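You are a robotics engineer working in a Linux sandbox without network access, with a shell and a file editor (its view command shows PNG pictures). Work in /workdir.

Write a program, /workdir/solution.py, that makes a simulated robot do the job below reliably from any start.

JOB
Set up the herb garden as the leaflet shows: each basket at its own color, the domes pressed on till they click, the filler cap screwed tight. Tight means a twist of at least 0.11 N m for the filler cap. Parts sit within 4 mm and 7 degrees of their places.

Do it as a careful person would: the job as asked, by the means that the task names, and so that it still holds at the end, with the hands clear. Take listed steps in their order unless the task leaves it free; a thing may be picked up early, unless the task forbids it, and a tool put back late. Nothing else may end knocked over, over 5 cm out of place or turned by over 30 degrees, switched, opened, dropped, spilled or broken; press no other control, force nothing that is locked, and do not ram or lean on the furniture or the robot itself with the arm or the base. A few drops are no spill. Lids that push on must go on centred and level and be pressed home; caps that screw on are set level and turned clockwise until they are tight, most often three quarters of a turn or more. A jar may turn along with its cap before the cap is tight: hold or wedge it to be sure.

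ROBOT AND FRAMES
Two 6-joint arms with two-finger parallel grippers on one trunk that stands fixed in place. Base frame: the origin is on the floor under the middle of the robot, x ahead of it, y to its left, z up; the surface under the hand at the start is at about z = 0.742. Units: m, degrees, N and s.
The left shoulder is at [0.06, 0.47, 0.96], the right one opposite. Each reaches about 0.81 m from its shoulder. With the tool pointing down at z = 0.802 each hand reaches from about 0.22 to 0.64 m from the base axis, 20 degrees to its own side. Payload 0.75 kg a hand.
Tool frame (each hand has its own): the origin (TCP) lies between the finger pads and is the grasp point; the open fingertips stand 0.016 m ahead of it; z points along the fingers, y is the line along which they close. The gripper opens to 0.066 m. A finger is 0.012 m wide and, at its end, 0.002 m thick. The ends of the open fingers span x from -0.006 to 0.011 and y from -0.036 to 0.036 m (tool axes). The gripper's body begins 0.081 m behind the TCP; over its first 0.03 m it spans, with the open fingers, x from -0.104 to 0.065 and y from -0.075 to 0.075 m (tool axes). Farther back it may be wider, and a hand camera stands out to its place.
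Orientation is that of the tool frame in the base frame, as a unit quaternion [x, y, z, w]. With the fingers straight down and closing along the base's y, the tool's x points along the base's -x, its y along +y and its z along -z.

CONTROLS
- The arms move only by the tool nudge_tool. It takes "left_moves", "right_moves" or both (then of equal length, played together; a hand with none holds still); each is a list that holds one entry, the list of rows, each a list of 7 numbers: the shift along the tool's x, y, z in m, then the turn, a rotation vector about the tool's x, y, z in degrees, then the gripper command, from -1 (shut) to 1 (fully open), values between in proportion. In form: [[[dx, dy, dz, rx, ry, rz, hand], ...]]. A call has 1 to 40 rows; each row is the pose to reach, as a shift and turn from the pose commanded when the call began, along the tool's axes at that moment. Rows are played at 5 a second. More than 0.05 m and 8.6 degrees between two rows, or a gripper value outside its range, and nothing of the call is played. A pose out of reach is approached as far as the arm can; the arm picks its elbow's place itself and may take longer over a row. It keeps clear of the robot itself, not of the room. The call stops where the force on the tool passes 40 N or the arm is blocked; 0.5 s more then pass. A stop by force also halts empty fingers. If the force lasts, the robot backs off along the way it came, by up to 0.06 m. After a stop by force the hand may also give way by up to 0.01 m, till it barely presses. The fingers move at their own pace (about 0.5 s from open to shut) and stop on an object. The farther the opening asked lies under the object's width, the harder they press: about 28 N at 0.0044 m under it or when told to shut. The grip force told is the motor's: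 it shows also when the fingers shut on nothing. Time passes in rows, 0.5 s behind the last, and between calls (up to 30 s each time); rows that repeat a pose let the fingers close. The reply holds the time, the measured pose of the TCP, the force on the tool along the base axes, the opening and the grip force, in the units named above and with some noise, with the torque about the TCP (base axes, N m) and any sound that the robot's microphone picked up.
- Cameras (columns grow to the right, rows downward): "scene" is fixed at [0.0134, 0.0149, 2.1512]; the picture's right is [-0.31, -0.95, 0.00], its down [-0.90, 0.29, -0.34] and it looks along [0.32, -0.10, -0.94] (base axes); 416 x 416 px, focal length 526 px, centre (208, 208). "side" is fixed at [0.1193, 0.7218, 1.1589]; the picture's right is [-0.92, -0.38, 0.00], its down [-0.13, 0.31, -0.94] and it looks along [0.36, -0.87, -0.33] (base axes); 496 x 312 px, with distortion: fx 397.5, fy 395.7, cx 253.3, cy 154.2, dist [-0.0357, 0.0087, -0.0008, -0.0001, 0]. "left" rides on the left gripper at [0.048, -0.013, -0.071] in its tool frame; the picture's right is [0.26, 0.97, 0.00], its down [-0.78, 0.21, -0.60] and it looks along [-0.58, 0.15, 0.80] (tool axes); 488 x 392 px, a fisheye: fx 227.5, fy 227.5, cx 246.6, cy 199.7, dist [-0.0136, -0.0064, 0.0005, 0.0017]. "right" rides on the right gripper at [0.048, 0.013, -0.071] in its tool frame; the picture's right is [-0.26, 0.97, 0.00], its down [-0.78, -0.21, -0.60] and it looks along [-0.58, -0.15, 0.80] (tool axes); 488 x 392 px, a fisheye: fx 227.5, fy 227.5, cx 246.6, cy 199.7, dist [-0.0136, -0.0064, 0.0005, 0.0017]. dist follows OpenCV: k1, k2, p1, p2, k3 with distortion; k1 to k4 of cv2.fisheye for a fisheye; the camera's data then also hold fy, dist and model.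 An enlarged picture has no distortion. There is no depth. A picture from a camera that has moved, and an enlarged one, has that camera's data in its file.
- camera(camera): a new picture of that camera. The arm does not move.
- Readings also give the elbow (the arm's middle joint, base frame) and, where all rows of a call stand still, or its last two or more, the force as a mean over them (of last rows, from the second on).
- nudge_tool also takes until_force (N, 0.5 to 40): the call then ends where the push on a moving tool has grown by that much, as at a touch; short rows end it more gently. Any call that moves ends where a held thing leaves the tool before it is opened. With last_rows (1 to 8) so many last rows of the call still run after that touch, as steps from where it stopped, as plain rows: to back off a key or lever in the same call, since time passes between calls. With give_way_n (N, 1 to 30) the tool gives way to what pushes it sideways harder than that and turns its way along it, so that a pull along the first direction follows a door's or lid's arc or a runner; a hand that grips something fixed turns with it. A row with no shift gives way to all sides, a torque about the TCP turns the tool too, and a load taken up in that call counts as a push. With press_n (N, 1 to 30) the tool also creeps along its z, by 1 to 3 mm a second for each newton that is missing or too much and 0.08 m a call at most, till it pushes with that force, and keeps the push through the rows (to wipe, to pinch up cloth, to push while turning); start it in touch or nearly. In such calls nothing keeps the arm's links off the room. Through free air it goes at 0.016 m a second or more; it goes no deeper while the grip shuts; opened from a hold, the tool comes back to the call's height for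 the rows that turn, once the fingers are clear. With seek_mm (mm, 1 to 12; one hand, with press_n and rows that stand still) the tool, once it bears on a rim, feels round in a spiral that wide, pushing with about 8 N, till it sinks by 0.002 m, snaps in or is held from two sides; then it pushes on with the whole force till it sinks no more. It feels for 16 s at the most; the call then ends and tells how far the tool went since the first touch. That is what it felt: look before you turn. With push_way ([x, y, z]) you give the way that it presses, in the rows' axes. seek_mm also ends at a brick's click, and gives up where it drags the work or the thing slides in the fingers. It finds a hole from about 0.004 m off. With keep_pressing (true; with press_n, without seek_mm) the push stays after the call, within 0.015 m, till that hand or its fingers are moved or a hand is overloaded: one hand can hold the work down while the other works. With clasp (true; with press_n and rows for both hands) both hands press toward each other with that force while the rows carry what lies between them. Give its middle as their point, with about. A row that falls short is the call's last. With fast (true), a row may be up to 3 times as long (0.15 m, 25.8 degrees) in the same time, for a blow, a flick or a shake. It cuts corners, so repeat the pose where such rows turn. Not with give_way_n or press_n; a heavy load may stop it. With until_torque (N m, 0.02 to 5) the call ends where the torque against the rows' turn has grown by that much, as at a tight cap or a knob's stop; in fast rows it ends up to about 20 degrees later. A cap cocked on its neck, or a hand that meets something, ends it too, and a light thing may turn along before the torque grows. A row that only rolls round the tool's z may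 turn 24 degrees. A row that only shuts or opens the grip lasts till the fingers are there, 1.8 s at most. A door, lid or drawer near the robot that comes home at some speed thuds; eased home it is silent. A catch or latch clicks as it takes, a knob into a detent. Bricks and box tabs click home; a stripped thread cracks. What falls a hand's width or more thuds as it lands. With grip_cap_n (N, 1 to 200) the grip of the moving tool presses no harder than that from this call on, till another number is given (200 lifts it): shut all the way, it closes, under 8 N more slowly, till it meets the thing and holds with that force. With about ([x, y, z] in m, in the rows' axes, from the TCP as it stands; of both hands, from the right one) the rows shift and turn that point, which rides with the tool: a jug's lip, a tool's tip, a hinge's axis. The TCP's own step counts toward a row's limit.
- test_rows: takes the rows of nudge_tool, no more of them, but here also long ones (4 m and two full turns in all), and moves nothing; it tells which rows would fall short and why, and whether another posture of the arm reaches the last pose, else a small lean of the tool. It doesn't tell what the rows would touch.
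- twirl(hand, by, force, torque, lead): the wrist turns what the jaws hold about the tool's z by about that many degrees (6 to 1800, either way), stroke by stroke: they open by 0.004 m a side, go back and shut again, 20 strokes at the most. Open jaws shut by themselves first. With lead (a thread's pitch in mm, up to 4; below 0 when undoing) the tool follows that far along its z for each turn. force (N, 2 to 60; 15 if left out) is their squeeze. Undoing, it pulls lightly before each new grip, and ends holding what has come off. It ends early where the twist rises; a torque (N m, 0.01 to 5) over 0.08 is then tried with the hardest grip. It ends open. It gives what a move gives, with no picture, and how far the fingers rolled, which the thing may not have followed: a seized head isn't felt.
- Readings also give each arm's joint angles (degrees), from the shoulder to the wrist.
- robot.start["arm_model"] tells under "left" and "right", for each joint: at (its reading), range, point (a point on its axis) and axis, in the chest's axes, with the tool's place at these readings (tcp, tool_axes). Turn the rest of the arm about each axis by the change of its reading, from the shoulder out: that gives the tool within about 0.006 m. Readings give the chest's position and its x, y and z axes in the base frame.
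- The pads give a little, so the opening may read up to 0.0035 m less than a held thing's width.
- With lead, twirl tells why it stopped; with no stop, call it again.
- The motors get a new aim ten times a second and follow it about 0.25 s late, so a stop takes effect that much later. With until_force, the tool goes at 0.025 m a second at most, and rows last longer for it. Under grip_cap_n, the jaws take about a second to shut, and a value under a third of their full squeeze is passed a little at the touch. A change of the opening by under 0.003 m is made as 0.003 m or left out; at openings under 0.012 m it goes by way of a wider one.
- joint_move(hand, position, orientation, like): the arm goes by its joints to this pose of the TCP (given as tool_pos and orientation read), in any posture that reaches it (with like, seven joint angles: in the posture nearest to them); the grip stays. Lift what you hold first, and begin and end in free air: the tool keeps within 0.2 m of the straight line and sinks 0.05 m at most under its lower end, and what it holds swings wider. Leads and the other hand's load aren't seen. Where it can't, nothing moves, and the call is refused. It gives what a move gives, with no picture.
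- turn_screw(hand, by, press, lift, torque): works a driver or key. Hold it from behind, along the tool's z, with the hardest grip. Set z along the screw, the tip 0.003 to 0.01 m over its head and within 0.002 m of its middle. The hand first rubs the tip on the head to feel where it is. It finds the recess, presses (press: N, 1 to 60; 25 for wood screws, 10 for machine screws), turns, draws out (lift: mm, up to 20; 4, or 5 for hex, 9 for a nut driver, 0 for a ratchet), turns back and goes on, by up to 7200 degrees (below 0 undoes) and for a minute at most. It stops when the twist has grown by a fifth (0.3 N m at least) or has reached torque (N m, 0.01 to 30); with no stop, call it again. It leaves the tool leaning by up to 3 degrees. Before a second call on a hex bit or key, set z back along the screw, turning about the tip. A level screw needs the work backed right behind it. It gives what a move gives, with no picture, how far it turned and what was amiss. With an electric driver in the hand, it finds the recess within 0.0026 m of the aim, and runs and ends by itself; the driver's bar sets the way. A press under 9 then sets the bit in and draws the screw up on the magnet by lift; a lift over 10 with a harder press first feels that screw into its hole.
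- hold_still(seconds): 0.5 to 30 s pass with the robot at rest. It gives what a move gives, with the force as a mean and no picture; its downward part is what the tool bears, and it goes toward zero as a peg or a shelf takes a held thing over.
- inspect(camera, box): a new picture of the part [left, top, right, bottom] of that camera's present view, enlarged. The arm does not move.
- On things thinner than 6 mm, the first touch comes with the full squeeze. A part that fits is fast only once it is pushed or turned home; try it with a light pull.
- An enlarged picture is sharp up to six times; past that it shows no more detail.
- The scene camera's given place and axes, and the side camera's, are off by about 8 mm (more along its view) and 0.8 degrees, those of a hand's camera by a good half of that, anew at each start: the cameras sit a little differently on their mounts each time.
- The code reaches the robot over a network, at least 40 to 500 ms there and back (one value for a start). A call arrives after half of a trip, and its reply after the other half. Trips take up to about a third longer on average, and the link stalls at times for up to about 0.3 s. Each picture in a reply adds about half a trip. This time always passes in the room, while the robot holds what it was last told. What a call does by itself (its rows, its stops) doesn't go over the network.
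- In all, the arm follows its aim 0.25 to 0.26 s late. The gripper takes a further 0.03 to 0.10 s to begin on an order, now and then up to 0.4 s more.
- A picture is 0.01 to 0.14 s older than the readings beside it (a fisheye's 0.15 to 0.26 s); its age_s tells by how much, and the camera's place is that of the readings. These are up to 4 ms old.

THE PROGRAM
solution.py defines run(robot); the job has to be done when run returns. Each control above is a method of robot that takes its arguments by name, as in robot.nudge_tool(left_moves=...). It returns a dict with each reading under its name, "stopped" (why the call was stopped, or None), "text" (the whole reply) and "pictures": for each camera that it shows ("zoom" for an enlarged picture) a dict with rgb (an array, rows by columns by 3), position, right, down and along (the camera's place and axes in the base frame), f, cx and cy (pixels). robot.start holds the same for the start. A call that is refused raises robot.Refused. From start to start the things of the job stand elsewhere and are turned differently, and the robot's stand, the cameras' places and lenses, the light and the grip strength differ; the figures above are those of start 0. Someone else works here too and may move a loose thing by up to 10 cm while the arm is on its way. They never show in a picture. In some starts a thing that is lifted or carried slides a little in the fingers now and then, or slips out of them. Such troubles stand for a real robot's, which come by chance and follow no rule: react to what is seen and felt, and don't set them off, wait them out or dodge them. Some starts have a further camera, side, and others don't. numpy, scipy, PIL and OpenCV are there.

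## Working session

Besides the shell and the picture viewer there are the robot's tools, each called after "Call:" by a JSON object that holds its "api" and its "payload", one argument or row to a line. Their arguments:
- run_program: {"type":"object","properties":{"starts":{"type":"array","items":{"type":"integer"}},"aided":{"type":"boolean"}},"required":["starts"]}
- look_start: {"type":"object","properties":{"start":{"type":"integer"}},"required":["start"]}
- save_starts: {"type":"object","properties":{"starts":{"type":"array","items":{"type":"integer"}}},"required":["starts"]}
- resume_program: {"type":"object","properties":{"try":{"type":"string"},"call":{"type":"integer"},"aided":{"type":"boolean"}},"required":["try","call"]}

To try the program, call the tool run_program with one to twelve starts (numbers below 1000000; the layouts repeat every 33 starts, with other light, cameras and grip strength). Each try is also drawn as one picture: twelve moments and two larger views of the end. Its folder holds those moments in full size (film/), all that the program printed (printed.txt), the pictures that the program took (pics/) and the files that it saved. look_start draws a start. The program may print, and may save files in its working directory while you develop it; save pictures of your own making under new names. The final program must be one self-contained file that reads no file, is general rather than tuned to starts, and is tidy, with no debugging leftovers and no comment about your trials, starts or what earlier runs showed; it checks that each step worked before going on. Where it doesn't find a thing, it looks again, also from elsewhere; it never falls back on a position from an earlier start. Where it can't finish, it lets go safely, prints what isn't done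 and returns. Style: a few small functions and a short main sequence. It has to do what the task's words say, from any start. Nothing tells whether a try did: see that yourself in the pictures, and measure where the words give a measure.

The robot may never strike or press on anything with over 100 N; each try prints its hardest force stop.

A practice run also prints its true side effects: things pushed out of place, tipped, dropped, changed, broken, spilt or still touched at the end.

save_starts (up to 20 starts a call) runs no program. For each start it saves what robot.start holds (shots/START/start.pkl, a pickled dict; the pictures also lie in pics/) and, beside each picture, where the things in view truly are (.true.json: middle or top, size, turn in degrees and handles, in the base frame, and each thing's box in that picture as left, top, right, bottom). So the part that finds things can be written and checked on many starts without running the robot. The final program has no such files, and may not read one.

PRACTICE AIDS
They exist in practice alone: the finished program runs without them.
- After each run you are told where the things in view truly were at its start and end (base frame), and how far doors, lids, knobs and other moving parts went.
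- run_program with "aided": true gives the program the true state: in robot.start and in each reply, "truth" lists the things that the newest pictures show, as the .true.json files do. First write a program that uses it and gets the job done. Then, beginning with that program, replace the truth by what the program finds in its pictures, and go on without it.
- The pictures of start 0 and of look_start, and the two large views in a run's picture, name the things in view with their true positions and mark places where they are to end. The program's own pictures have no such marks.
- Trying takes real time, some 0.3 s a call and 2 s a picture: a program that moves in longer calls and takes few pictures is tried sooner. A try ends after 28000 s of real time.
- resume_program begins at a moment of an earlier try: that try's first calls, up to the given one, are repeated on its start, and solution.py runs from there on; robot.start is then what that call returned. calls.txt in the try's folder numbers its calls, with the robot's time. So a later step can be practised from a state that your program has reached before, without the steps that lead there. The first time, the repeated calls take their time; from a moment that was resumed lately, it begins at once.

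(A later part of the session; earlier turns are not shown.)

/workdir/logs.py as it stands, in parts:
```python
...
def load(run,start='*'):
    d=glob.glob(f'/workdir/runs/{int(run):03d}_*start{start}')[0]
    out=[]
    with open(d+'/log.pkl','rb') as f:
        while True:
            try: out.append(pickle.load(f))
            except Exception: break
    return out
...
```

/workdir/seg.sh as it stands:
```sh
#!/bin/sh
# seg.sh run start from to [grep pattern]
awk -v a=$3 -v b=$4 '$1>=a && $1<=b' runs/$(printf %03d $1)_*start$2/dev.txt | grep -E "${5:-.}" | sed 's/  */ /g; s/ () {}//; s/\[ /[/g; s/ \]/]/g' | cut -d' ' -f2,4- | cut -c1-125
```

Call:
{"api": "run_program", "payload": {
  "starts": [0,1,2,4,5]
}}

```text
start 0: the program ran to its end; ended at 2224 s after 1721 calls; force stops 1, the hardest at 40 N; side effects: hg sponge2 on the floor; picture: runs/014_start0/film.png
truly, at the start (base frame, m): herb garden tank middle [0.5, -0.164, 0.775], turned -95.0 degrees; garden pump middle [0.311, -0.258, 0.765], turned -159.0 degrees; herb garden deck middle [0.38, 0.162, 0.758], turned -94.0 degrees; green pod basket middle [0.219, -0.346, 0.767], turned -82.0 degrees; peat sponge middle [0.336, -0.202, 0.77], turned -164.0 degrees; yellow pod basket middle [0.257, -0.078, 0.767], turned -111.0 degrees; peat sponge middle [0.32, -0.147, 0.77], turned -79.0 degrees; blue pod basket middle [0.312, -0.342, 0.767], turned 9.0 degrees; peat sponge middle [0.389, -0.341, 0.77], turned 112.0 degrees; purple pod basket middle [0.237, -0.226, 0.767], turned -102.0 degrees; peat sponge middle [0.281, -0.576, 0.77], turned 72.0 degrees; orange pod basket middle [0.264, -0.156, 0.767], turned -14.0 degrees; peat sponge middle [0.612, -0.411, 0.77],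 turned 19.0 degrees; lamp post middle [0.306, -0.472, 0.75], turned -102.0 degrees; grow lamp middle [0.494, -0.518, 0.758], turned 79.0 degrees; filler cap middle [0.371, -0.416, 0.751], turned 23.0 degrees
truly, at the end (base frame, m): herb garden tank middle [0.5, -0.164, 0.775], turned -95.0 degrees; garden pump middle [0.516, -0.095, 0.775], turned 85.0 degrees; herb garden deck middle [0.488, -0.163, 0.818], turned -95.0 degrees; green pod basket middle [0.252, -0.342, 0.759], turned -82.0 degrees; peat sponge middle [0.266, -0.159, 0.773], turned -127.0 degrees; yellow pod basket middle [0.244, -0.092, 0.759], turned -75.0 degrees; peat sponge middle [0.084, -0.387, 0.014], turned -167.0 degrees; blue pod basket middle [0.313, -0.341, 0.767], turned 9.0 degrees; peat sponge middle [0.237, -0.224, 0.773], turned 82.0 degrees; purple pod basket middle [0.238, -0.224, 0.767], turned -100.0 degrees; peat sponge middle [0.258, -0.341, 0.759], turned 101.0 degrees; orange pod basket middle [0.266, -0.159, 0.767], turned -22.0 degrees; peat sponge middle [0.312, -0.34, 0.773], turned 34.0 degrees; lamp post middle [0.354, -0.157, 0.753], turned 34.0 degrees; grow lamp middle [0.494, -0.518, 0.758], turned 79.0 degrees; filler cap middle [0.371, -0.416, 0.751], turned 23.0 degrees
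 basket: no grip reaches both the part and its place
blue basket: no grip reaches both the part and its place
blue basket: no grip reaches both the part and its place
purple basket: no grip reaches both the part and its place
purple basket: no grip reaches both the part and its place
purple basket: no grip reaches both the part and its place
purple basket: no grip reaches both the part and its place
purple basket: no grip reaches both the part and its place
orange basket: no grip reaches both the part and its place
orange basket: no grip reaches both the part and its place
orange basket: no grip reaches both the part and its place
orange basket: no grip reaches both the part and its place
orange basket: no grip reaches both the part and its place
sponge: it does not show in its place
sponge: it is not where it was
sponge: the fingers did not close on it
sponge: it is not where it was
sponge: it is not between the fingers
sponge: its place does not show
sponge: no grip reaches both the part and its place
sponge: no grip reaches both the part and its place
sponge: no grip reaches both the part and its place
sponge: no grip reaches both the part and its place
sponge: its place does not show
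sponge: no grip reaches both the part and its place
sponge: no grip reaches both the part and its place
sponge: no grip reaches both the part and its place
sponge: no grip reaches both the part and its place
sponge: its place does not show
sponge: it is not where it was
sponge: it is not where it was
sponge: no grip reaches both the part and its place
sponge: no grip reaches both the part and its place
dome: its place does not show
dome: it does not go in
dome: its place does not show
dome: its place does not show
dome: it is not where it was
dome: it is not where it was
dome: it is not where it was
dome: stopped in row 34 (left hand): the force on the tool passed its limit at 40 N (the readings are from after the stop) (hand on the robot's body); the commanded pose is now the measured one
dome: its place does not show
dome: it is not between the fingers
post: it does not go in
post: the fingers did not close on it
post: the fingers did not close on it
post: the fingers did not close on it
post: the fingers did not close on it
lamp: no grip reaches both the part and its place
lamp: no grip reaches both the part and its place
lamp: no grip reaches both the part and its place
lamp: no grip reaches both the part and its place
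lamp: no grip reaches both the part and its place

start 1: the program ran to its end; ended at 1277 s after 747 calls; force stops 0; side effects: none; picture: runs/014_start1/film.png
truly, at the start (base frame, m): herb garden tank middle [0.467, 0.012, 0.78], turned -90.0 degrees; garden pump middle [0.592, -0.205, 0.77], turned 111.0 degrees; herb garden deck middle [0.292, 0.25, 0.763], turned -92.0 degrees; green pod basket middle [0.359, -0.219, 0.772], turned -141.0 degrees; peat sponge middle [0.318, -0.009, 0.775], turned -175.0 degrees; yellow pod basket middle [0.358, 0.057, 0.772], turned -2.0 degrees; peat sponge middle [0.522, 0.222, 0.775], turned -154.0 degrees; blue pod basket middle [0.348, -0.294, 0.772], turned -126.0 degrees; peat sponge middle [0.597, -0.021, 0.775], turned 35.0 degrees; purple pod basket middle [0.288, -0.115, 0.772], turned 132.0 degrees; peat sponge middle [0.369, -0.429, 0.775], turned 101.0 degrees; orange pod basket middle [0.255, -0.037, 0.772], turned -81.0 degrees; peat sponge middle [0.502, -0.193, 0.775], turned -126.0 degrees; lamp post middle [0.335, -0.361, 0.755], turned -95.0 degrees; grow lamp middle [0.559, -0.361, 0.763], turned 19.0 degrees; filler cap middle [0.429, -0.225, 0.756], turned -62.0 degrees
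truly, at the end (base frame, m): herb garden tank middle [0.467, 0.011, 0.78], turned -91.0 degrees; garden pump middle [0.478, 0.082, 0.776], turned -91.0 degrees; herb garden deck middle [0.453, 0.012, 0.823], turned -91.0 degrees; green pod basket middle [0.442, 0.126, 0.807], turned -107.0 degrees; peat sponge middle [0.441, 0.069, 0.813], turned 153.0 degrees; yellow pod basket middle [0.441, 0.07, 0.807], turned 28.0 degrees; peat sponge middle [0.443, 0.125, 0.813], turned 176.0 degrees; blue pod basket middle [0.44, 0.013, 0.807], turned -167.0 degrees; peat sponge middle [0.44, 0.013, 0.813], turned 120.0 degrees; purple pod basket middle [0.44, -0.045, 0.807], turned 177.0 degrees; peat sponge middle [0.44, -0.102, 0.813], turned 134.0 degrees; orange pod basket middle [0.439, -0.103, 0.807], turned -97.0 degrees; peat sponge middle [0.44, -0.045, 0.813], turned -110.0 degrees; lamp post middle [0.52, 0.01, 0.858], turned 89.0 degrees; grow lamp middle [0.472, 0.008, 0.925], turned -90.0 degrees; filler cap middle [0.485, -0.088, 0.83], turned 79.0 degrees
pump: it is not where it was
filler cap fastened False
dome fastened False
dome fastened False
dome fastened False
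dome fastened False
dome fastened False

start 2: the program crashed; ended at 20 s after 16 calls; force stops 0; side effects: none; picture: runs/014_start2/film.png
truly, at the start (base frame, m): herb garden tank middle [0.463, -0.036, 0.767], turned -81.0 degrees; garden pump middle [0.581, -0.116, 0.757], turned -170.0 degrees; herb garden deck middle [0.237, 0.206, 0.75], turned -79.0 degrees; green pod basket middle [0.305, -0.27, 0.759], turned -107.0 degrees; peat sponge middle [0.612, -0.2, 0.762], turned 62.0 degrees; yellow pod basket middle [0.276, 0.001, 0.759], turned 143.0 degrees; peat sponge middle [0.386, -0.164, 0.762], turned 28.0 degrees; blue pod basket middle [0.295, -0.352, 0.759], turned -169.0 degrees; peat sponge middle [0.569, -0.017, 0.762], turned -36.0 degrees; purple pod basket middle [0.326, -0.183, 0.759], turned -112.0 degrees; peat sponge middle [0.552, -0.207, 0.762], turned 4.0 degrees; orange pod basket middle [0.326, -0.115, 0.759], turned -86.0 degrees; peat sponge middle [0.267, -0.219, 0.762], turned 16.0 degrees; lamp post middle [0.397, -0.435, 0.742], turned -61.0 degrees; grow lamp middle [0.667, -0.324, 0.75], turned 5.0 degrees; filler cap middle [0.428, -0.34, 0.743], turned 113.0 degrees
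truly, at the end (base frame, m): herb garden tank middle [0.463, -0.036, 0.767], turned -81.0 degrees; garden pump middle [0.581, -0.116, 0.757], turned -170.0 degrees; herb garden deck middle [0.237, 0.206, 0.75], turned -79.0 degrees; green pod basket middle [0.305, -0.27, 0.759], turned -107.0 degrees; peat sponge middle [0.612, -0.2, 0.762], turned 62.0 degrees; yellow pod basket middle [0.276, 0.001, 0.759], turned 143.0 degrees; peat sponge middle [0.386, -0.164, 0.762], turned 28.0 degrees; blue pod basket middle [0.295, -0.352, 0.759], turned -169.0 degrees; peat sponge middle [0.569, -0.017, 0.762], turned -36.0 degrees; purple pod basket middle [0.326, -0.183, 0.759], turned -112.0 degrees; peat sponge middle [0.552, -0.207, 0.762], turned 4.0 degrees; orange pod basket middle [0.326, -0.115, 0.759], turned -86.0 degrees; peat sponge middle [0.267, -0.219, 0.762], turned 16.0 degrees; lamp post middle [0.397, -0.435, 0.742], turned -61.0 degrees; grow lamp middle [0.667, -0.324, 0.75], turned 5.0 degrees; filler cap middle [0.428, -0.34, 0.743], turned 113.0 degrees
Traceback (most recent call last):
  File "solution.py", line 1687, in run
    try: _run(Recorder(robot))
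         ~~~~^^^^^^^^^^^^^^^^^
  File "solution.py", line 1605, in run
    look_around(bench)
    ~~~~~~~~~~~^^^^^^^
  File "solution.py", line 1645, in g
    r = f(*a, **k); after(r, *a, **k); return r
  File "solution.py", line 1329, in look_around
    calibrate(bench, arm)
    ~~~~~~~~~^^^^^^^^^^^^
  File "solution.py", line 1295, in calibrate
    travel(bench, arm, viewpoint(arm, target, heading, tilt, distance))
    ~~~~~~^^^^^^^^^^^^^^^^^^^^^^^^^^^^^^^^^^^^^^^^^^^^^^^^^^^^^^^^^^^^^
  File "solution.py", line 1645, in g
    r = f(*a, **k); after(r, *a, **k); return r
  File "solution.py", line 1248, in travel
    up, down = [ascent(arm, T, max(start[2, 3], goal[2, 3]) + height, span) for T in (start, goal)]
                ~~~~~~^^^^^^^^^^^^^^^^^^^^^^^^^^^^^^^^^^^^^^^^^^^^^^^^^^^^^
  File "solution.py", line 1240, in ascent
    raise Trouble('it is out of reach')
<run_path>.Trouble: it is out of reach

start 4: the program ran to its end; ended at 1185 s after 1144 calls; force stops 0; side effects: none; picture: runs/014_start4/film.png
truly, at the start (base frame, m): herb garden tank middle [0.515, -0.118, 0.779], turned -95.0 degrees; garden pump middle [0.295, -0.531, 0.769], turned -135.0 degrees; herb garden deck middle [0.37, 0.146, 0.762], turned -92.0 degrees; green pod basket middle [0.431, -0.324, 0.771], turned -117.0 degrees; peat sponge middle [0.356, -0.311, 0.774], turned 56.0 degrees; yellow pod basket middle [0.388, -0.1, 0.771], turned -90.0 degrees; peat sponge middle [0.355, -0.153, 0.774], turned -128.0 degrees; blue pod basket middle [0.333, -0.396, 0.771], turned 109.0 degrees; peat sponge middle [0.645, -0.1, 0.774], turned -30.0 degrees; purple pod basket middle [0.298, -0.213, 0.771], turned -106.0 degrees; peat sponge middle [0.644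, -0.251, 0.774], turned 72.0 degrees; orange pod basket middle [0.296, -0.048, 0.771], turned -96.0 degrees; peat sponge middle [0.305, -0.112, 0.774], turned -63.0 degrees; lamp post middle [0.358, -0.471, 0.754], turned -95.0 degrees; grow lamp middle [0.581, -0.408, 0.762], turned -86.0 degrees; filler cap middle [0.452, -0.399, 0.755], turned -76.0 degrees
truly, at the end (base frame, m): herb garden tank middle [0.515, -0.117, 0.779], turned -95.0 degrees; garden pump middle [0.532, -0.049, 0.775], turned 84.0 degrees; herb garden deck middle [0.504, -0.115, 0.822], turned -95.0 degrees; green pod basket middle [0.431, -0.298, 0.763], turned 171.0 degrees; peat sponge middle [0.331, -0.395, 0.777], turned 30.0 degrees; yellow pod basket middle [0.382, -0.107, 0.771], turned -90.0 degrees; peat sponge middle [0.298, -0.213, 0.777], turned -136.0 degrees; blue pod basket middle [0.331, -0.395, 0.771], turned 107.0 degrees; peat sponge middle [0.645, -0.1, 0.774], turned -30.0 degrees; purple pod basket middle [0.298, -0.213, 0.771], turned -106.0 degrees; peat sponge middle [0.432, -0.292, 0.763], turned 129.0 degrees; orange pod basket middle [0.291, -0.041, 0.771], turned -106.0 degrees; peat sponge middle [0.383, -0.107, 0.777], turned -80.0 degrees; lamp post middle [0.574, -0.111, 0.892], turned -93.0 degrees; grow lamp middle [0.581, -0.408, 0.762], turned -86.0 degrees; filler cap middle [0.452, -0.399, 0.755], turned -76.0 degrees
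art and its place
blue basket: no grip reaches both the part and its place
blue basket: no grip reaches both the part and its place
blue basket: no grip reaches both the part and its place
purple basket: no grip reaches both the part and its place
purple basket: no grip reaches both the part and its place
purple basket: no grip reaches both the part and its place
purple basket: no grip reaches both the part and its place
purple basket: no grip reaches both the part and its place
orange basket: no grip reaches both the part and its place
orange basket: no grip reaches both the part and its place
orange basket: no grip reaches both the part and its place
orange basket: no grip reaches both the part and its place
orange basket: no grip reaches both the part and its place
sponge: it is not between the fingers
sponge: it is not between the fingers
sponge: it is out of reach
sponge: it is not between the fingers
sponge: it is out of reach
sponge: its place does not show
sponge: the fingers did not close on it
sponge: it is not where it was
sponge: it is not where it was
sponge: it is not where it was
sponge: its place does not show
sponge: it is not where it was
sponge: it is not where it was
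sponge: it is not where it was
sponge: it is not where it was
sponge: it does not show in its place
sponge: its place does not show
dome: its place does not show
dome: it is not where it was
dome: it is not where it was
dome: it is not where it was
dome: it is not where it was
dome: its place does not show
dome: it is not between the fingers
dome: it is not between the fingers
dome: it is not between the fingers
dome: it is not between the fingers
dome: it is not between the fingers
dome: it is not where it was
dome: it is not where it was
dome: it is not where it was
dome: it is not where it was
dome: it is not where it was
dome: it is not where it was
dome: it is not where it was
dome: it is not where it was
dome: it is not where it was
dome: it is not between the fingers
dome: it is not where it was
post: its place does not show
post: no grip reaches both the part and its place
post: no grip reaches both the part and its place
post: no grip reaches both the part and its place
post: no grip reaches both the part and its place
lamp: no grip reaches both the part and its place
lamp: no grip reaches both the part and its place
lamp: no grip reaches both the part and its place
lamp: no grip reaches both the part and its place
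lamp: no grip reaches both the part and its place

start 5: the program ran to its end; ended at 1844 s after 1465 calls; force stops 0; side effects: none; picture: runs/014_start5/film.png
truly, at the start (base frame, m): herb garden tank middle [0.482, -0.025, 0.781], turned -92.0 degrees; garden pump middle [0.42, -0.248, 0.771], turned -100.0 degrees; herb garden deck middle [0.34, 0.243, 0.764], turned -96.0 degrees; green pod basket middle [0.282, -0.233, 0.773], turned 122.0 degrees; peat sponge middle [0.591, 0.085, 0.776], turned 74.0 degrees; yellow pod basket middle [0.303, 0.036, 0.773], turned -58.0 degrees; peat sponge middle [0.367, -0.088, 0.776], turned -117.0 degrees; blue pod basket middle [0.304, -0.349, 0.773], turned -86.0 degrees; peat sponge middle [0.365, -0.211, 0.776], turned -175.0 degrees; purple pod basket middle [0.35, -0.145, 0.773], turned -3.0 degrees; peat sponge middle [0.279, -0.163, 0.776], turned 167.0 degrees; orange pod basket middle [0.284, -0.055, 0.773], turned 21.0 degrees; peat sponge middle [0.507, -0.24, 0.776], turned 107.0 degrees; lamp post middle [0.305, -0.417, 0.756], turned -85.0 degrees; grow lamp middle [0.654, -0.35, 0.764], turned -128.0 degrees; filler cap middle [0.46, -0.312, 0.757], turned -150.0 degrees
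truly, at the end (base frame, m): herb garden tank middle [0.496, -0.019, 0.781], turned -85.0 degrees; garden pump middle [0.502, 0.052, 0.777], turned -86.0 degrees; herb garden deck middle [0.482, -0.019, 0.824], turned -85.0 degrees; green pod basket middle [0.46, 0.093, 0.808], turned -16.0 degrees; peat sponge middle [0.382, 0.607, 0.759], turned 74.0 degrees; yellow pod basket middle [0.473, 0.04, 0.83], turned -64.0 degrees; peat sponge middle [0.552, 0.037, 0.776], turned -115.0 degrees; blue pod basket middle [0.478, -0.017, 0.833], turned 86.0 degrees; peat sponge middle [0.365, -0.211, 0.776], turned -175.0 degrees; purple pod basket middle [0.452, -0.082, 0.844], turned 84.0 degrees; peat sponge middle [0.279, -0.163, 0.776], turned 167.0 degrees; orange pod basket middle [0.451, -0.139, 0.844], turned -10.0 degrees; peat sponge middle [0.507, -0.24, 0.776], turned 107.0 degrees; lamp post middle [0.628, 0.045, 0.756], turned 158.0 degrees; grow lamp middle [0.654, -0.35, 0.764], turned -128.0 degrees; filler cap middle [0.523, -0.116, 0.828], turned -26.0 degrees
re it was
sponge: it is not where it was
sponge: it is not between the fingers
sponge: it does not show in its place
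sponge: it is not where it was
sponge: it is not between the fingers
sponge: it is not between the fingers
sponge: it is not where it was
sponge: no grip reaches both the part and its place
sponge: no grip reaches both the part and its place
sponge: no grip reaches both the part and its place
sponge: no grip reaches both the part and its place
sponge: no grip reaches both the part and its place
sponge: no grip reaches both the part and its place
sponge: no grip reaches both the part and its place
sponge: no grip reaches both the part and its place
sponge: no grip reaches both the part and its place
sponge: no grip reaches both the part and its place
sponge: no grip reaches both the part and its place
sponge: no grip reaches both the part and its place
sponge: no grip reaches both the part and its place
sponge: no grip reaches both the part and its place
sponge: no grip reaches both the part and its place
dome: its place does not show
dome: it is not where it was
dome: it is not where it was
dome: it is not where it was
dome: it is not where it was
dome: it is not where it was
dome: no grip reaches both the part and its place
dome: no grip reaches both the part and its place
dome: no grip reaches both the part and its place
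dome: no grip reaches both the part and its place
dome: no grip reaches both the part and its place
dome: no grip reaches both the part and its place
dome: no grip reaches both the part and its place
dome: no grip reaches both the part and its place
dome: no grip reaches both the part and its place
dome: no grip reaches both the part and its place
dome: no grip reaches both the part and its place
dome: no grip reaches both the part and its place
dome: no grip reaches both the part and its place
dome: no grip reaches both the part and its place
dome: no grip reaches both the part and its place
post: stopped in row 6 (right hand): the held thing left the tool; the commanded pose is now the measured one
post: its place does not show
post: no grip reaches both the part and its place
post: no grip reaches both the part and its place
post: no grip reaches both the part and its place
lamp: no grip reaches both the part and its place
lamp: no grip reaches both the part and its place
lamp: no grip reaches both the part and its place
lamp: no grip reaches both the part and its place
lamp: no grip reaches both the part and its place
```

```bash
cd /workdir && for s in 0 4 5; do echo == $s; grep -E "PLAN|PLACED|TEXT|END|missing" runs/014_start$s/dev.txt | sed 's/  */ /g' | cut -c1-140 | head -14; head -8 runs/014_start$s/printed.txt; done; echo == 2; cat runs/014_start2/dev.txt | sed 's/  */ /g' | cut -c1-120 | head -50
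```

```text
== 0
 37 76 p19 table [ 0. -0. 739.45 -0.01 -0.03 -0. ] missing []
 37 76 p19 PLAN pump [ 0.31 -0.26] right tilt -10 width 0.04 stop None
 108 185 p55 PLAN pump [0.25 0.15] left tilt -0 width 0.04 stop [ 0.27 -0.03]
 144 253 p75 PLAN pump [0.24 0.15] left tilt -0 width 0.04 stop [ 0.27 -0.03]
 165 288 p88 PLAN pump [ 0.51 -0.65] right tilt -10 width 0.04 stop None
 182 310 p99 PLAN pump [ 0.52 -0.65] right tilt -10 width 0.04 stop None
 218 369 p119 PLACED pump False [-218.9 -287.1 -6.5 -0.1 -0.1 173.7]
 218 369 p119 PLAN deck [0.38 0.16] left tilt 0 width 0.012 stop [0.37 0.07]
 232 392 p124 PLAN deck [0.37 0.08] right tilt 20 width 0.012 stop None
 281 477 p149 PLACED deck False [-123.2 -499.9 -801.1 0. -0.1 94.7]
 326 477 p194 PLACED filler cap False [ 271.5 -451.3 723.4 -0. 0. 0. ]
 371 477 p239 PLACED green basket False [ 332.7 -335.6 765.5 -0. 0. 0. ]
 416 477 p284 PLACED yellow basket False [313.5 -66.3 765.4 -0. 0. -0. ]
 461 477 p329 PLACED blue basket False [ 312.2 -332.1 765.5 -0. 0. 0. ]
pump: it does not show in its place
pump: it is not where it was
pump: it is not between the fingers
pump: it is not where it was
pump: it is not where it was
deck: its place does not show
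filler cap: no grip reaches both the part and its place
filler cap: no grip reaches both the part and its place
== 4
 36 71 p18 table [ -0. -0. 743.51 0.02 -0.04 -0. ] missing []
 36 71 p18 PLAN pump [ 0.3 -0.53] right tilt -30 width 0.04 stop None
 53 96 p25 PLACED pump True [-0.9 -1.2 -2.7 -1.1 0.7 -1.4]
 53 96 p25 PLAN deck [0.37 0.15] right tilt 50 width 0.012 stop None
 100 166 p49 PLACED deck False [ -74.6 -513.4 -804.1 -0.1 0. 94.8]
 140 166 p89 PLACED filler cap False [ 352.7 -433.6 727.5 -0. -0. -0. ]
 180 166 p129 PLACED green basket False [ 545.9 -313.9 769.5 -0. -0. -0. ]
 220 166 p169 PLACED yellow basket False [445.3 -88.8 769.5 0. -0. -0. ]
 260 166 p209 PLACED blue basket False [ 333.8 -385.2 769.4 -0. -0. -0. ]
 300 166 p249 PLACED purple basket False [ 241.5 -201.5 769.4 0. -0. 0. ]
 340 166 p289 PLACED orange basket False [182.5 -35.9 769.4 0. -0. 0. ]
 340 166 p289 PLAN sponge [ 0.65 -0.1 ] right tilt -40 width 0.024 stop None
 360 236 p301 PLAN sponge [ 0.65 -0.1 ] right tilt -40 width 0.024 stop None
 381 276 p313 PLAN sponge [ 0.65 -0.1 ] right tilt -40 width 0.024 stop None
deck: its place does not show
filler cap: no grip reaches both the part and its place
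filler cap: no grip reaches both the part and its place
filler cap: no grip reaches both the part and its place
filler cap: no grip reaches both the part and its place
filler cap: no grip reaches both the part and its place
green basket: no grip reaches both the part and its place
green basket: no grip reaches both the part and its place
== 5
 38 77 p20 table [ 0. -0. 745.42 0.05 -0.01 0. ] missing []
 38 77 p20 PLAN pump [ 0.42 -0.25] right tilt 0 width 0.03 stop [ 0.34 -0.03]
 52 102 p25 PLAN pump [ 0.34 -0.02] left tilt 20 width 0.04 stop None
 74 139 p34 PLACED pump True [-0.7 1.6 -1.7 1.1 -0.1 -1.1]
 74 139 p34 PLAN deck [0.34 0.24] left tilt -30 width 0.012 stop None
 99 172 p45 PLACED deck True [ 0.6 0.9 0.3 -0.2 0.2 0.1]
 99 172 p45 PLAN filler cap [ 0.46 -0.31] right tilt 0 width 0.033 stop None
 127 214 p57 PLACED filler cap True [ 0.6 -0.1 1.8 -2.3 5.4 0.1]
 162 333 p63 TEXT stopped in row 25 (right hand): the held thing left the tool; the commanded pose is now the measured one
 167 345 p64 PLAN green basket [ 0.28 -0.23] right tilt -40 width 0.031 stop None
 222 437 p93 PLACED green basket False [ 108. -450.5 -785.8 0.3 -0.6 92.1]
 222 437 p93 PLAN yellow basket [0.3 0.04] left tilt 10 width 0.031 stop None
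 271 515 p119 PLACED yellow basket False [ 52.7 -450.4 -785.7 0.3 -0.6 92.3]
 271 515 p119 PLAN blue basket [ 0.3 -0.35] right tilt -10 width 0.031 stop None
filler cap: it does not show on the neck
green basket: its place does not show
yellow basket: its place does not show
blue basket: it is not where it was
blue basket: its place does not show
blue basket: it is not where it was
blue basket: it is not where it was
blue basket: it is not where it was
== 2
 0 0 p0 fit left - 0.99 132 sur 2.6 [ 3.2 -3.8 -12.5 0.3 0.1 -0.1]
 0 0 p0 fit right - 1.00 132 sur 1.1 [ 1.6 -1.3 3.2 -0. -0. -0. ]
 2 3 p0 line left miss [-0.4 0. -4.6] [0. 0.11 0. ] F [-3.5, 5.0, -3.5] w 65.9 () {}
 4 6 p0 line right miss [-0.6 0.3 -2.3] [-0.12 0.23 -0. ] F [-1.4, -0.8, -4.8] w 65.9 () {}
 5 10 p0 travel left [0.21 0.58 1.08] miss [0.1 0.1 0.8] q [ 36. -33. 116. 0. 97. 2.]
 6 15 p0 travel right [ 0.21 -0.58 1.08] miss [ 0.6 0.3 -0.9] q [-36. -33. 116. -0. 96. -2.]
 16 15 p10 fit scene lamp 0.78 268 sur 2.0 [ 7.1 -6.5 -22.6 0.1 0.2 -3.1]
 16 15 p10 fit scene post 0.96 114 sur 1.1 [ 5.7 -4.3 -2.3 0.1 -0.9 0.1]
 16 15 p10 fit scene green basket 0.95 112 sur 1.0 [ 5.2 -8.2 -0.9 -0.2 -0.1 -0. ]
 16 15 p10 fit scene blue basket 0.93 113 sur 1.0 [ 5.6 -9.5 0.1 -0.3 -0.1 -0. ]
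 16 15 p10 fit scene purple basket 0.98 112 sur 0.6 [ 4.2 -6.4 5.2 -0.2 -0.2 -0. ]
 16 15 p10 fit scene filler cap 0.98 64 sur 1.6 [ 8.4 -10.2 -6.9 -0.4 -0.2 0. ]
 16 15 p10 fit scene pump 0.96 84 sur 0.7 [ 5. -8.1 8.3 -0.3 -0.2 1.4]
 16 15 p10 fit scene sponge 1.00 75 sur 0.5 [ 0.9 -4.9 15. -0.1 -0.1 -0.1]
 16 15 p10 fit scene sponge 0.99 76 sur 0.9 [ 8.3 -8.3 4.9 -0.2 -0.3 -0.1]
 16 15 p10 fit scene sponge 1.00 75 sur 0.8 [ 5.4 -7.1 5.6 -0.3 -0.1 0.1]
 16 15 p10 fit scene sponge 1.00 76 sur 1.2 [11.3 -7.8 3.3 -0.2 -0.3 -0. ]
 16 15 p10 fit scene sponge 0.74 76 sur 0.8 [ 14.3 -12.3 24.1 -0.4 -0.7 -0.1]
 16 15 p10 END cpu 3
```

View /workdir/runs/014_start1/film.png

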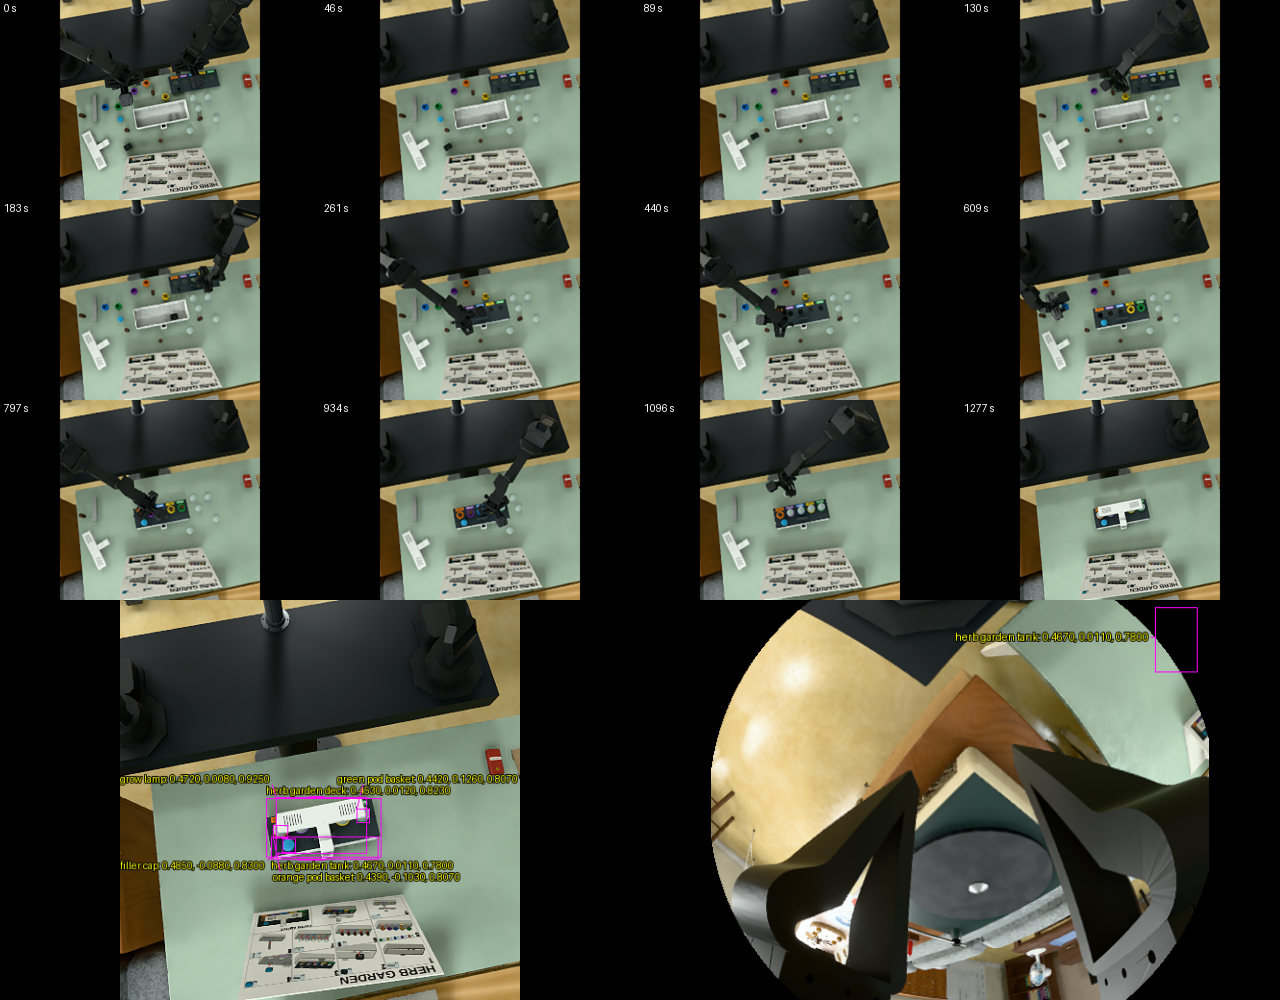

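```bash
cd /workdir && grep -E "PLAN|PLACED|TEXT|END|missing" runs/014_start1/dev.txt | sed 's/  */ /g' | cut -c1-140; cat logs.py
```

```text
 36 75 p18 table [ 0. -0. 744.9 0.02 -0.01 -0. ] missing []
 36 75 p18 PLAN pump [ 0.59 -0.21] right tilt 10 width 0.04 stop [0.27 0.05]
 49 90 p27 PLAN pump [ 0.52 -0.27] right tilt 0 width 0.04 stop [0.29 0.02]
 63 115 p32 PLAN pump [0.29 0.02] left tilt 10 width 0.04 stop None
 109 174 p53 PLACED pump True [-1. 1.1 -2.2 0.4 0.1 -1.5]
 109 174 p53 PLAN deck [0.29 0.25] left tilt -20 width 0.012 stop None
 128 198 p61 PLACED deck True [-0.4 -0.7 0.5 -0.2 0.1 0. ]
 128 198 p61 PLAN filler cap [ 0.43 -0.23] right tilt 0 width 0.033 stop None
 146 229 p68 PLACED filler cap True [ 0. 0.1 0.2 0.3 -0.4 0. ]
 160 269 p71 TEXT stopped in row 31 (right hand): the torque grew by the amount asked; the commanded pose is now the measured one
 228 507 p81 PLAN green basket [ 0.36 -0.22] right tilt 0 width 0.031 stop [0.27 0.02]
 247 531 p89 PLAN green basket [0.27 0.03] left tilt -0 width 0.031 stop None
 267 564 p97 PLACED green basket True [ 0.1 -0. 0.7 0.2 0. -0.3]
 267 564 p97 PLAN yellow basket [0.36 0.06] left tilt 0 width 0.031 stop None
 290 591 p107 PLACED yellow basket True [ 0.7 -0.1 1.5 -0.1 0.2 -0.1]
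 290 591 p107 PLAN blue basket [ 0.35 -0.3 ] right tilt 20 width 0.031 stop None
 312 626 p116 PLACED blue basket True [ 1.8 0.5 1. -0.3 -0.6 -0.1]
 312 626 p116 PLAN purple basket [ 0.29 -0.12] right tilt 10 width 0.031 stop None
 331 650 p124 PLACED purple basket True [-0.3 0.7 0.6 0.3 -0.4 0.1]
 331 650 p124 PLAN orange basket [ 0.25 -0.04] right tilt -0 width 0.031 stop None
 352 676 p133 PLACED orange basket True [-0.8 -0.3 1.2 -0.2 0. 0.1]
 352 676 p133 PLAN sponge [0.52 0.22] left tilt 0 width 0.024 stop None
 372 707 p141 PLACED sponge True [-0.3 0.7 -1. 0.2 -0.7 -0.2]
 372 707 p141 PLAN sponge [ 0.32 -0.01] left tilt -0 width 0.024 stop None
 395 734 p151 PLACED sponge True [ 3.2 -0.5 -1.6 -0.6 -1.7 0.2]
 395 734 p151 PLAN sponge [ 0.6 -0.02] left tilt 50 width 0.024 stop None
 418 770 p161 PLACED sponge True [ 1.7 -0.6 0.3 0.3 -0.2 -0.3]
 418 770 p161 PLAN sponge [ 0.5 -0.19] right tilt 10 width 0.024 stop None
 440 805 p170 PLACED sponge True [-1.3 1.1 -0.8 2.4 1.9 -0.1]
 440 805 p170 PLAN sponge [ 0.37 -0.43] right tilt 0 width 0.024 stop None
 459 830 p178 PLACED sponge True [-0.4 1.3 -2.4 0.7 -0. -0.1]
 459 830 p178 PLAN dome [0.54 0.32] left tilt 0 width 0.0375 stop None
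 479 864 p186 PLACED dome True [ 2.4 1.1 2.3 2.9 -1.9 -0.1]
 491 882 p188 PLAN dome [0.41 0.31] left tilt 0 width 0.0375 stop None
 520 919 p201 PLACED dome True [ 0.2 0. 1.6 -0.2 -2.3 -0.1]
 527 932 p202 TEXT heard: snap
 532 940 p203 PLAN dome [0.46 0.24] left tilt 10 width 0.0375 stop None
 555 969 p213 PLACED dome True [-0.7 -0.2 2.4 1.5 -2.8 0.1]
 564 985 p214 TEXT heard: snap
 567 989 p215 PLAN dome [0.39 0.22] left tilt 20 width 0.0375 stop None
 604 1035 p232 PLACED dome True [ 0.2 0.2 1.8 2.1 -2.1 0. ]
 617 1065 p234 PLAN dome [0.58 0.15] left tilt 10 width 0.0375 stop [ 0.32 -0.05]
 632 1096 p239 PLAN dome [ 0.31 -0.05] right tilt -4 width 0.0375 stop None
 658 1138 p250 PLACED dome True [-0.3 0.8 1.2 2.8 2.5 0.2]
 666 1150 p251 TEXT heard: snap
 670 1156 p252 PLAN post [ 0.33 -0.36] right tilt 30 width 0.022 stop None
 702 1199 p267 PLACED post True [ 0.1 1.3 -0.7 0.5 0.3 1.6]
 702 1199 p267 PLAN lamp [ 0.56 -0.36] right tilt -0 width 0.03 stop [ 0.32 -0.13]
 716 1225 p272 PLAN lamp [ 0.32 -0.12] left tilt 20 width 0.046 stop None
 746 1271 p285 PLACED lamp True [-0.2 1.9 -0.5 1.8 1. 1.8]
 747 1277 p285 END cpu 80
import pickle, glob
def load(run,start='*'):
    d=glob.glob(f'/workdir/runs/{int(run):03d}_*start{start}')[0]
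    out=[]
    with open(d+'/log.pkl','rb') as f:
        while True:
            try: out.append(pickle.load(f))
            except Exception: break
    return out
def pics(L):
    """(note, kw, picture, last readings, truth)"""
    out=[]; note=(None,{}); last=L[0][2]
    for n,kw,r in L[1:]:
        if n.startswith('note:'): note=(n[5:],kw); continue
        if 'left_tool_pos' in r: last=r
        for p in r.get('pictures',{}).values(): out.append((note[0],note[1],p,last,r.get('truth')))
    return out
```

```bash
cd /workdir && cat > t.py <<'E'
import logs,numpy as np
L=logs.load(14,1)
for i in range(146,229):
    n,k,r=L[i]
    if n=='nudge_tool': print(i,'%.0f'%r['t'],len(k['right_moves'][0]),'rz %.0f'%k['right_moves'][0][-1][5],'ut' if 'until_torque' in k else '',r['right_torque'],r['right_wrist_force'],r['right_grip_width'],r['right_grasp_force'],r['right_tool_pos'][2],(r['stopped'] or '')[:20])
E
python3 t.py | head -50; ./seg.sh 14 1 146 228 "cap|deck" | head -30
```

```text
147 233 14 rz 75  [-0.08, 0.13, -0.01] [6.5, 6.6, 1.3] 0.0632 0.0 0.8917 
149 235 5 rz 0  [-0.1, 0.05, 0.0] [-9.7, -9.1, -0.6] 0.0432 0.1 0.8732 
150 237 5 rz -1  [-0.14, 0.1, 0.03] [-0.2, 0.6, 3.2] 0.0432 0.1 0.8463 
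152 239 3 rz 0  [-0.18, 0.13, -0.01] [7.6, 6.4, 9.0] 0.0318 16.9 0.8445 
153 247 40 rz -146 ut [0.09, -0.05, 0.05] [5.8, 4.7, -3.0] 0.0318 17.3 0.843 
154 249 4 rz 11 ut [0.04, 0.15, 0.0] [10.6, 9.6, -1.0] 0.0318 16.5 0.8428 
155 250 3 rz 0  [-0.07, 0.12, -0.02] [12.6, 11.5, -1.0] 0.0418 0.0 0.8412 
156 257 33 rz 135  [0.01, 0.08, -0.04] [11.3, 10.9, -2.5] 0.0418 0.0 0.8436 
158 259 4 rz 1  [0.07, -0.01, -0.01] [5.4, 6.4, -2.3] 0.0418 0.0 0.8426 
159 261 3 rz 0  [-0.18, 0.29, 0.0] [12.6, 12.3, 0.2] 0.0322 16.8 0.8427 
160 269 40 rz -152 ut [-0.04, 0.11, -0.03] [5.2, 4.9, 0.4] 0.0322 16.6 0.8415 stopped in row 31 (r
161 271 3 rz 0  [-0.04, 0.08, -0.02] [4.5, 3.3, -0.1] 0.0422 0.1 0.8415 
162 276 24 rz -146  [-0.12, 0.06, -0.02] [12.9, 12.2, -1.0] 0.0422 0.0 0.8553 
164 278 4 rz 0  [-0.09, 0.14, -0.03] [3.3, 2.2, 1.4] 0.0422 0.2 0.8545 
165 280 3 rz 0  [0.12, -0.07, -0.01] [-4.4, -3.8, 0.7] 0.0 0.3 0.8531 
166 294 40 rz -152 ut [-0.02, -0.14, 0.0] [7.9, 5.9, -1.5] 0.0 0.5 0.8529 
167 295 5 rz 17 ut [0.07, -0.02, 0.03] [3.3, 3.5, -2.4] 0.0 0.1 0.8529 
168 297 3 rz 0  [-0.02, 0.1, 0.01] [8.0, 6.3, -1.6] 0.01 0.1 0.853 
169 304 32 rz 135  [0.03, -0.06, 0.0] [5.8, 5.0, -2.2] 0.01 0.1 0.8548 
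171 306 4 rz -0  [0.18, -0.09, -0.01] [-10.6, -10.2, -1.5] 0.01 0.1 0.8564 
172 307 3 rz 0  [0.04, -0.14, 0.0] [-10.1, -9.5, -0.6] 0.0 17.2 0.8557 
173 318 40 rz -152 ut [0.1, -0.11, 0.01] [4.2, 2.5, -2.9] 0.0 16.9 0.853 
174 320 5 rz 16 ut [-0.06, 0.12, 0.01] [7.8, 6.5, -1.7] 0.0 16.9 0.853 
175 321 3 rz 0  [-0.03, 0.06, -0.01] [7.9, 6.5, -2.1] 0.01 0.1 0.853 
176 328 32 rz 135  [-0.04, 0.04, 0.01] [8.8, 8.7, -2.5] 0.01 0.2 0.8537 
178 330 4 rz 0  [0.13, -0.06, 0.04] [-7.9, -8.2, -0.8] 0.01 0.0 0.8529 
179 332 3 rz 0  [-0.22, 0.11, 0.0] [3.4, 4.1, 5.1] 0.0 16.4 0.8528 
180 340 40 rz -152 ut [-0.11, 0.08, 0.02] [12.6, 10.9, -1.3] 0.0 16.0 0.853 
181 342 5 rz 17 ut [-0.02, 0.1, 0.0] [12.1, 12.3, -1.2] 0.0 16.2 0.853 
182 343 3 rz 0  [0.06, -0.14, 0.02] [7.9, 7.0, -2.1] 0.01 0.0 0.8531 
183 350 32 rz 135  [0.14, -0.05, -0.02] [5.4, 4.1, -2.6] 0.01 0.1 0.8535 
185 352 4 rz 0  [0.08, 0.0, -0.05] [3.6, 2.5, 3.8] 0.01 0.1 0.8531 
186 353 3 rz 0  [0.15, -0.09, -0.02] [-3.8, -4.4, 0.4] 0.0 18.3 0.8532 
187 366 40 rz -152 ut [0.09, -0.14, 0.03] [5.2, 5.6, -2.6] 0.0 18.7 0.8533 
188 368 5 rz 17 ut [-0.05, 0.16, 0.02] [12.2, 11.9, -0.6] 0.0 18.2 0.8532 
189 370 3 rz 0  [-0.11, 0.14, -0.01] [12.4, 11.3, 0.7] 0.01 0.0 0.8532 
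190 377 32 rz 135  [-0.08, 0.12, -0.03] [13.3, 12.5, -1.4] 0.01 0.2 0.8532 
192 378 4 rz 0  [0.16, -0.03, 0.0] [-10.4, -10.6, -0.6] 0.01 0.0 0.8531 
193 380 3 rz 0  [-0.08, -0.03, 0.01] [-6.3, -5.2, 0.5] 0.0 17.6 0.8531 
194 391 40 rz -152 ut [0.06, -0.16, 0.01] [7.3, 6.1, -2.6] 0.0 17.9 0.8532 
195 393 5 rz 17 ut [0.06, -0.03, 0.02] [9.5, 9.4, -1.6] 0.0 17.7 0.853 
196 394 3 rz 0  [-0.11, 0.14, 0.01] [11.7, 11.9, -0.5] 0.01 0.1 0.8528 
197 401 32 rz 135  [-0.13, 0.08, -0.02] [13.5, 12.5, -1.8] 0.01 0.1 0.8536 
199 403 4 rz 0  [-0.05, 0.18, 0.03] [11.6, 10.0, 6.7] 0.0096 0.0 0.8531 
200 404 3 rz 0  [0.15, -0.11, -0.01] [-6.8, -6.6, 0.2] 0.0 22.3 0.8533 
201 418 40 rz -152 ut [0.08, -0.16, 0.01] [4.5, 3.6, -3.1] 0.0 21.5 0.853 
202 419 5 rz 17 ut [-0.06, 0.12, 0.0] [12.1, 10.6, -1.2] 0.0 22.3 0.853 
203 421 3 rz 0  [-0.07, 0.1, -0.01] [11.9, 11.4, -0.5] 0.01 0.1 0.853 
204 428 32 rz 135  [-0.07, 0.14, -0.03] [12.6, 12.1, -1.1] 0.01 0.1 0.8531 
206 429 4 rz 0  [0.09, -0.05, -0.01] [-8.4, -7.6, 0.7] 0.01 0.0 0.855 
146 p68 fit right deck 0.91 191 sur 0.9 [-0.4 0.1 -0.1 -0. 0. -0.]
146 p68 fit right filler cap 0.88 60 sur 0.3 [0.1 0.1 0.3 -0.6 -0.2 -0.]
146 p68 PLACED filler cap True [0. 0.1 0.2 0.3 -0.4 0.]
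148 p69 fit right filler cap 0.93 60 sur 1.4 [0.7 -0.5 -0.1 -0.3 -0.2 -0.]
151 p70 fit right filler cap 0.93 60 sur 1.0 [0.4 0.1 0.2 -0.1 -0. 0.]
157 p71 fit right deck 0.89 205 sur 2.4 [0.4 -0.8 -0.4 -0. -0. -0.]
157 p71 fit right filler cap 0.97 59 sur 2.1 [0.5 -0.7 -1.5 -0.1 0.2 -0.]
163 p72 fit right deck 0.86 210 sur 2.0 [0.4 0.1 -0.5 0.2 -0.1 -0.2]
163 p72 fit right filler cap 0.93 59 sur 1.6 [0.5 0.1 -1.5 -0.1 0. 0.]
170 p73 fit right deck 0.98 110 sur 1.0 [0.3 1.2 -0.1 0. 0. 0.1]
170 p73 fit right filler cap 0.94 49 sur 0.6 [-0. 0.3 0.3 0. 0. 0.]
177 p74 fit right deck 0.93 108 sur 0.5 [0.2 -0.2 -0. 0. 0. -0.]
177 p74 fit right filler cap 0.92 48 sur 0.1 [-0. 0.1 -0. 0. 0. 0.]
184 p75 fit right deck 0.96 106 sur 1.0 [0.2 -0.4 -0. 0. -0. 0.]
184 p75 fit right filler cap 0.92 48 sur 0.3 [0. -0.1 0. -0. 0.1 -0.]
191 p76 fit right deck 0.95 108 sur 0.5 [0.1 -0.4 0.1 0. 0. -0.]
191 p76 fit right filler cap 0.92 48 sur 0.4 [-0. 0.2 0.1 -0.1 -0.1 0.]
198 p77 fit right deck 0.96 105 sur 0.6 [0.2 -0.6 -0.1 0. -0. 0.]
198 p77 fit right filler cap 0.90 48 sur 0.1 [0. -0. 0.1 -0. 0. -0.]
205 p78 fit right deck 0.93 107 sur 0.9 [0.1 -0.4 0.1 0.1 0. 0.]
205 p78 fit right filler cap 0.94 48 sur 0.3 [0. -0.1 0.2 0.1 0. -0.]
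212 p79 fit right deck 0.95 106 sur 0.3 [0.1 -0.2 -0. 0. 0. 0.]
212 p79 fit right filler cap 0.93 47 sur 0.2 [-0. 0.1 -0. 0. -0. 0.]
219 p80 fit right deck 0.96 106 sur 0.4 [0.1 -0.4 -0.1 0. -0. 0.]
219 p80 fit right filler cap 0.93 48 sur 0.2 [0. 0.1 -0.1 0.1 0.1 0.]
226 p81 fit right deck 0.94 105 sur 0.3 [0.1 -0.2 -0. 0. 0. -0.1]
226 p81 fit right filler cap 0.91 47 sur 0.3 [-0. -0. 0.1 0.2 -0. -0.]
```

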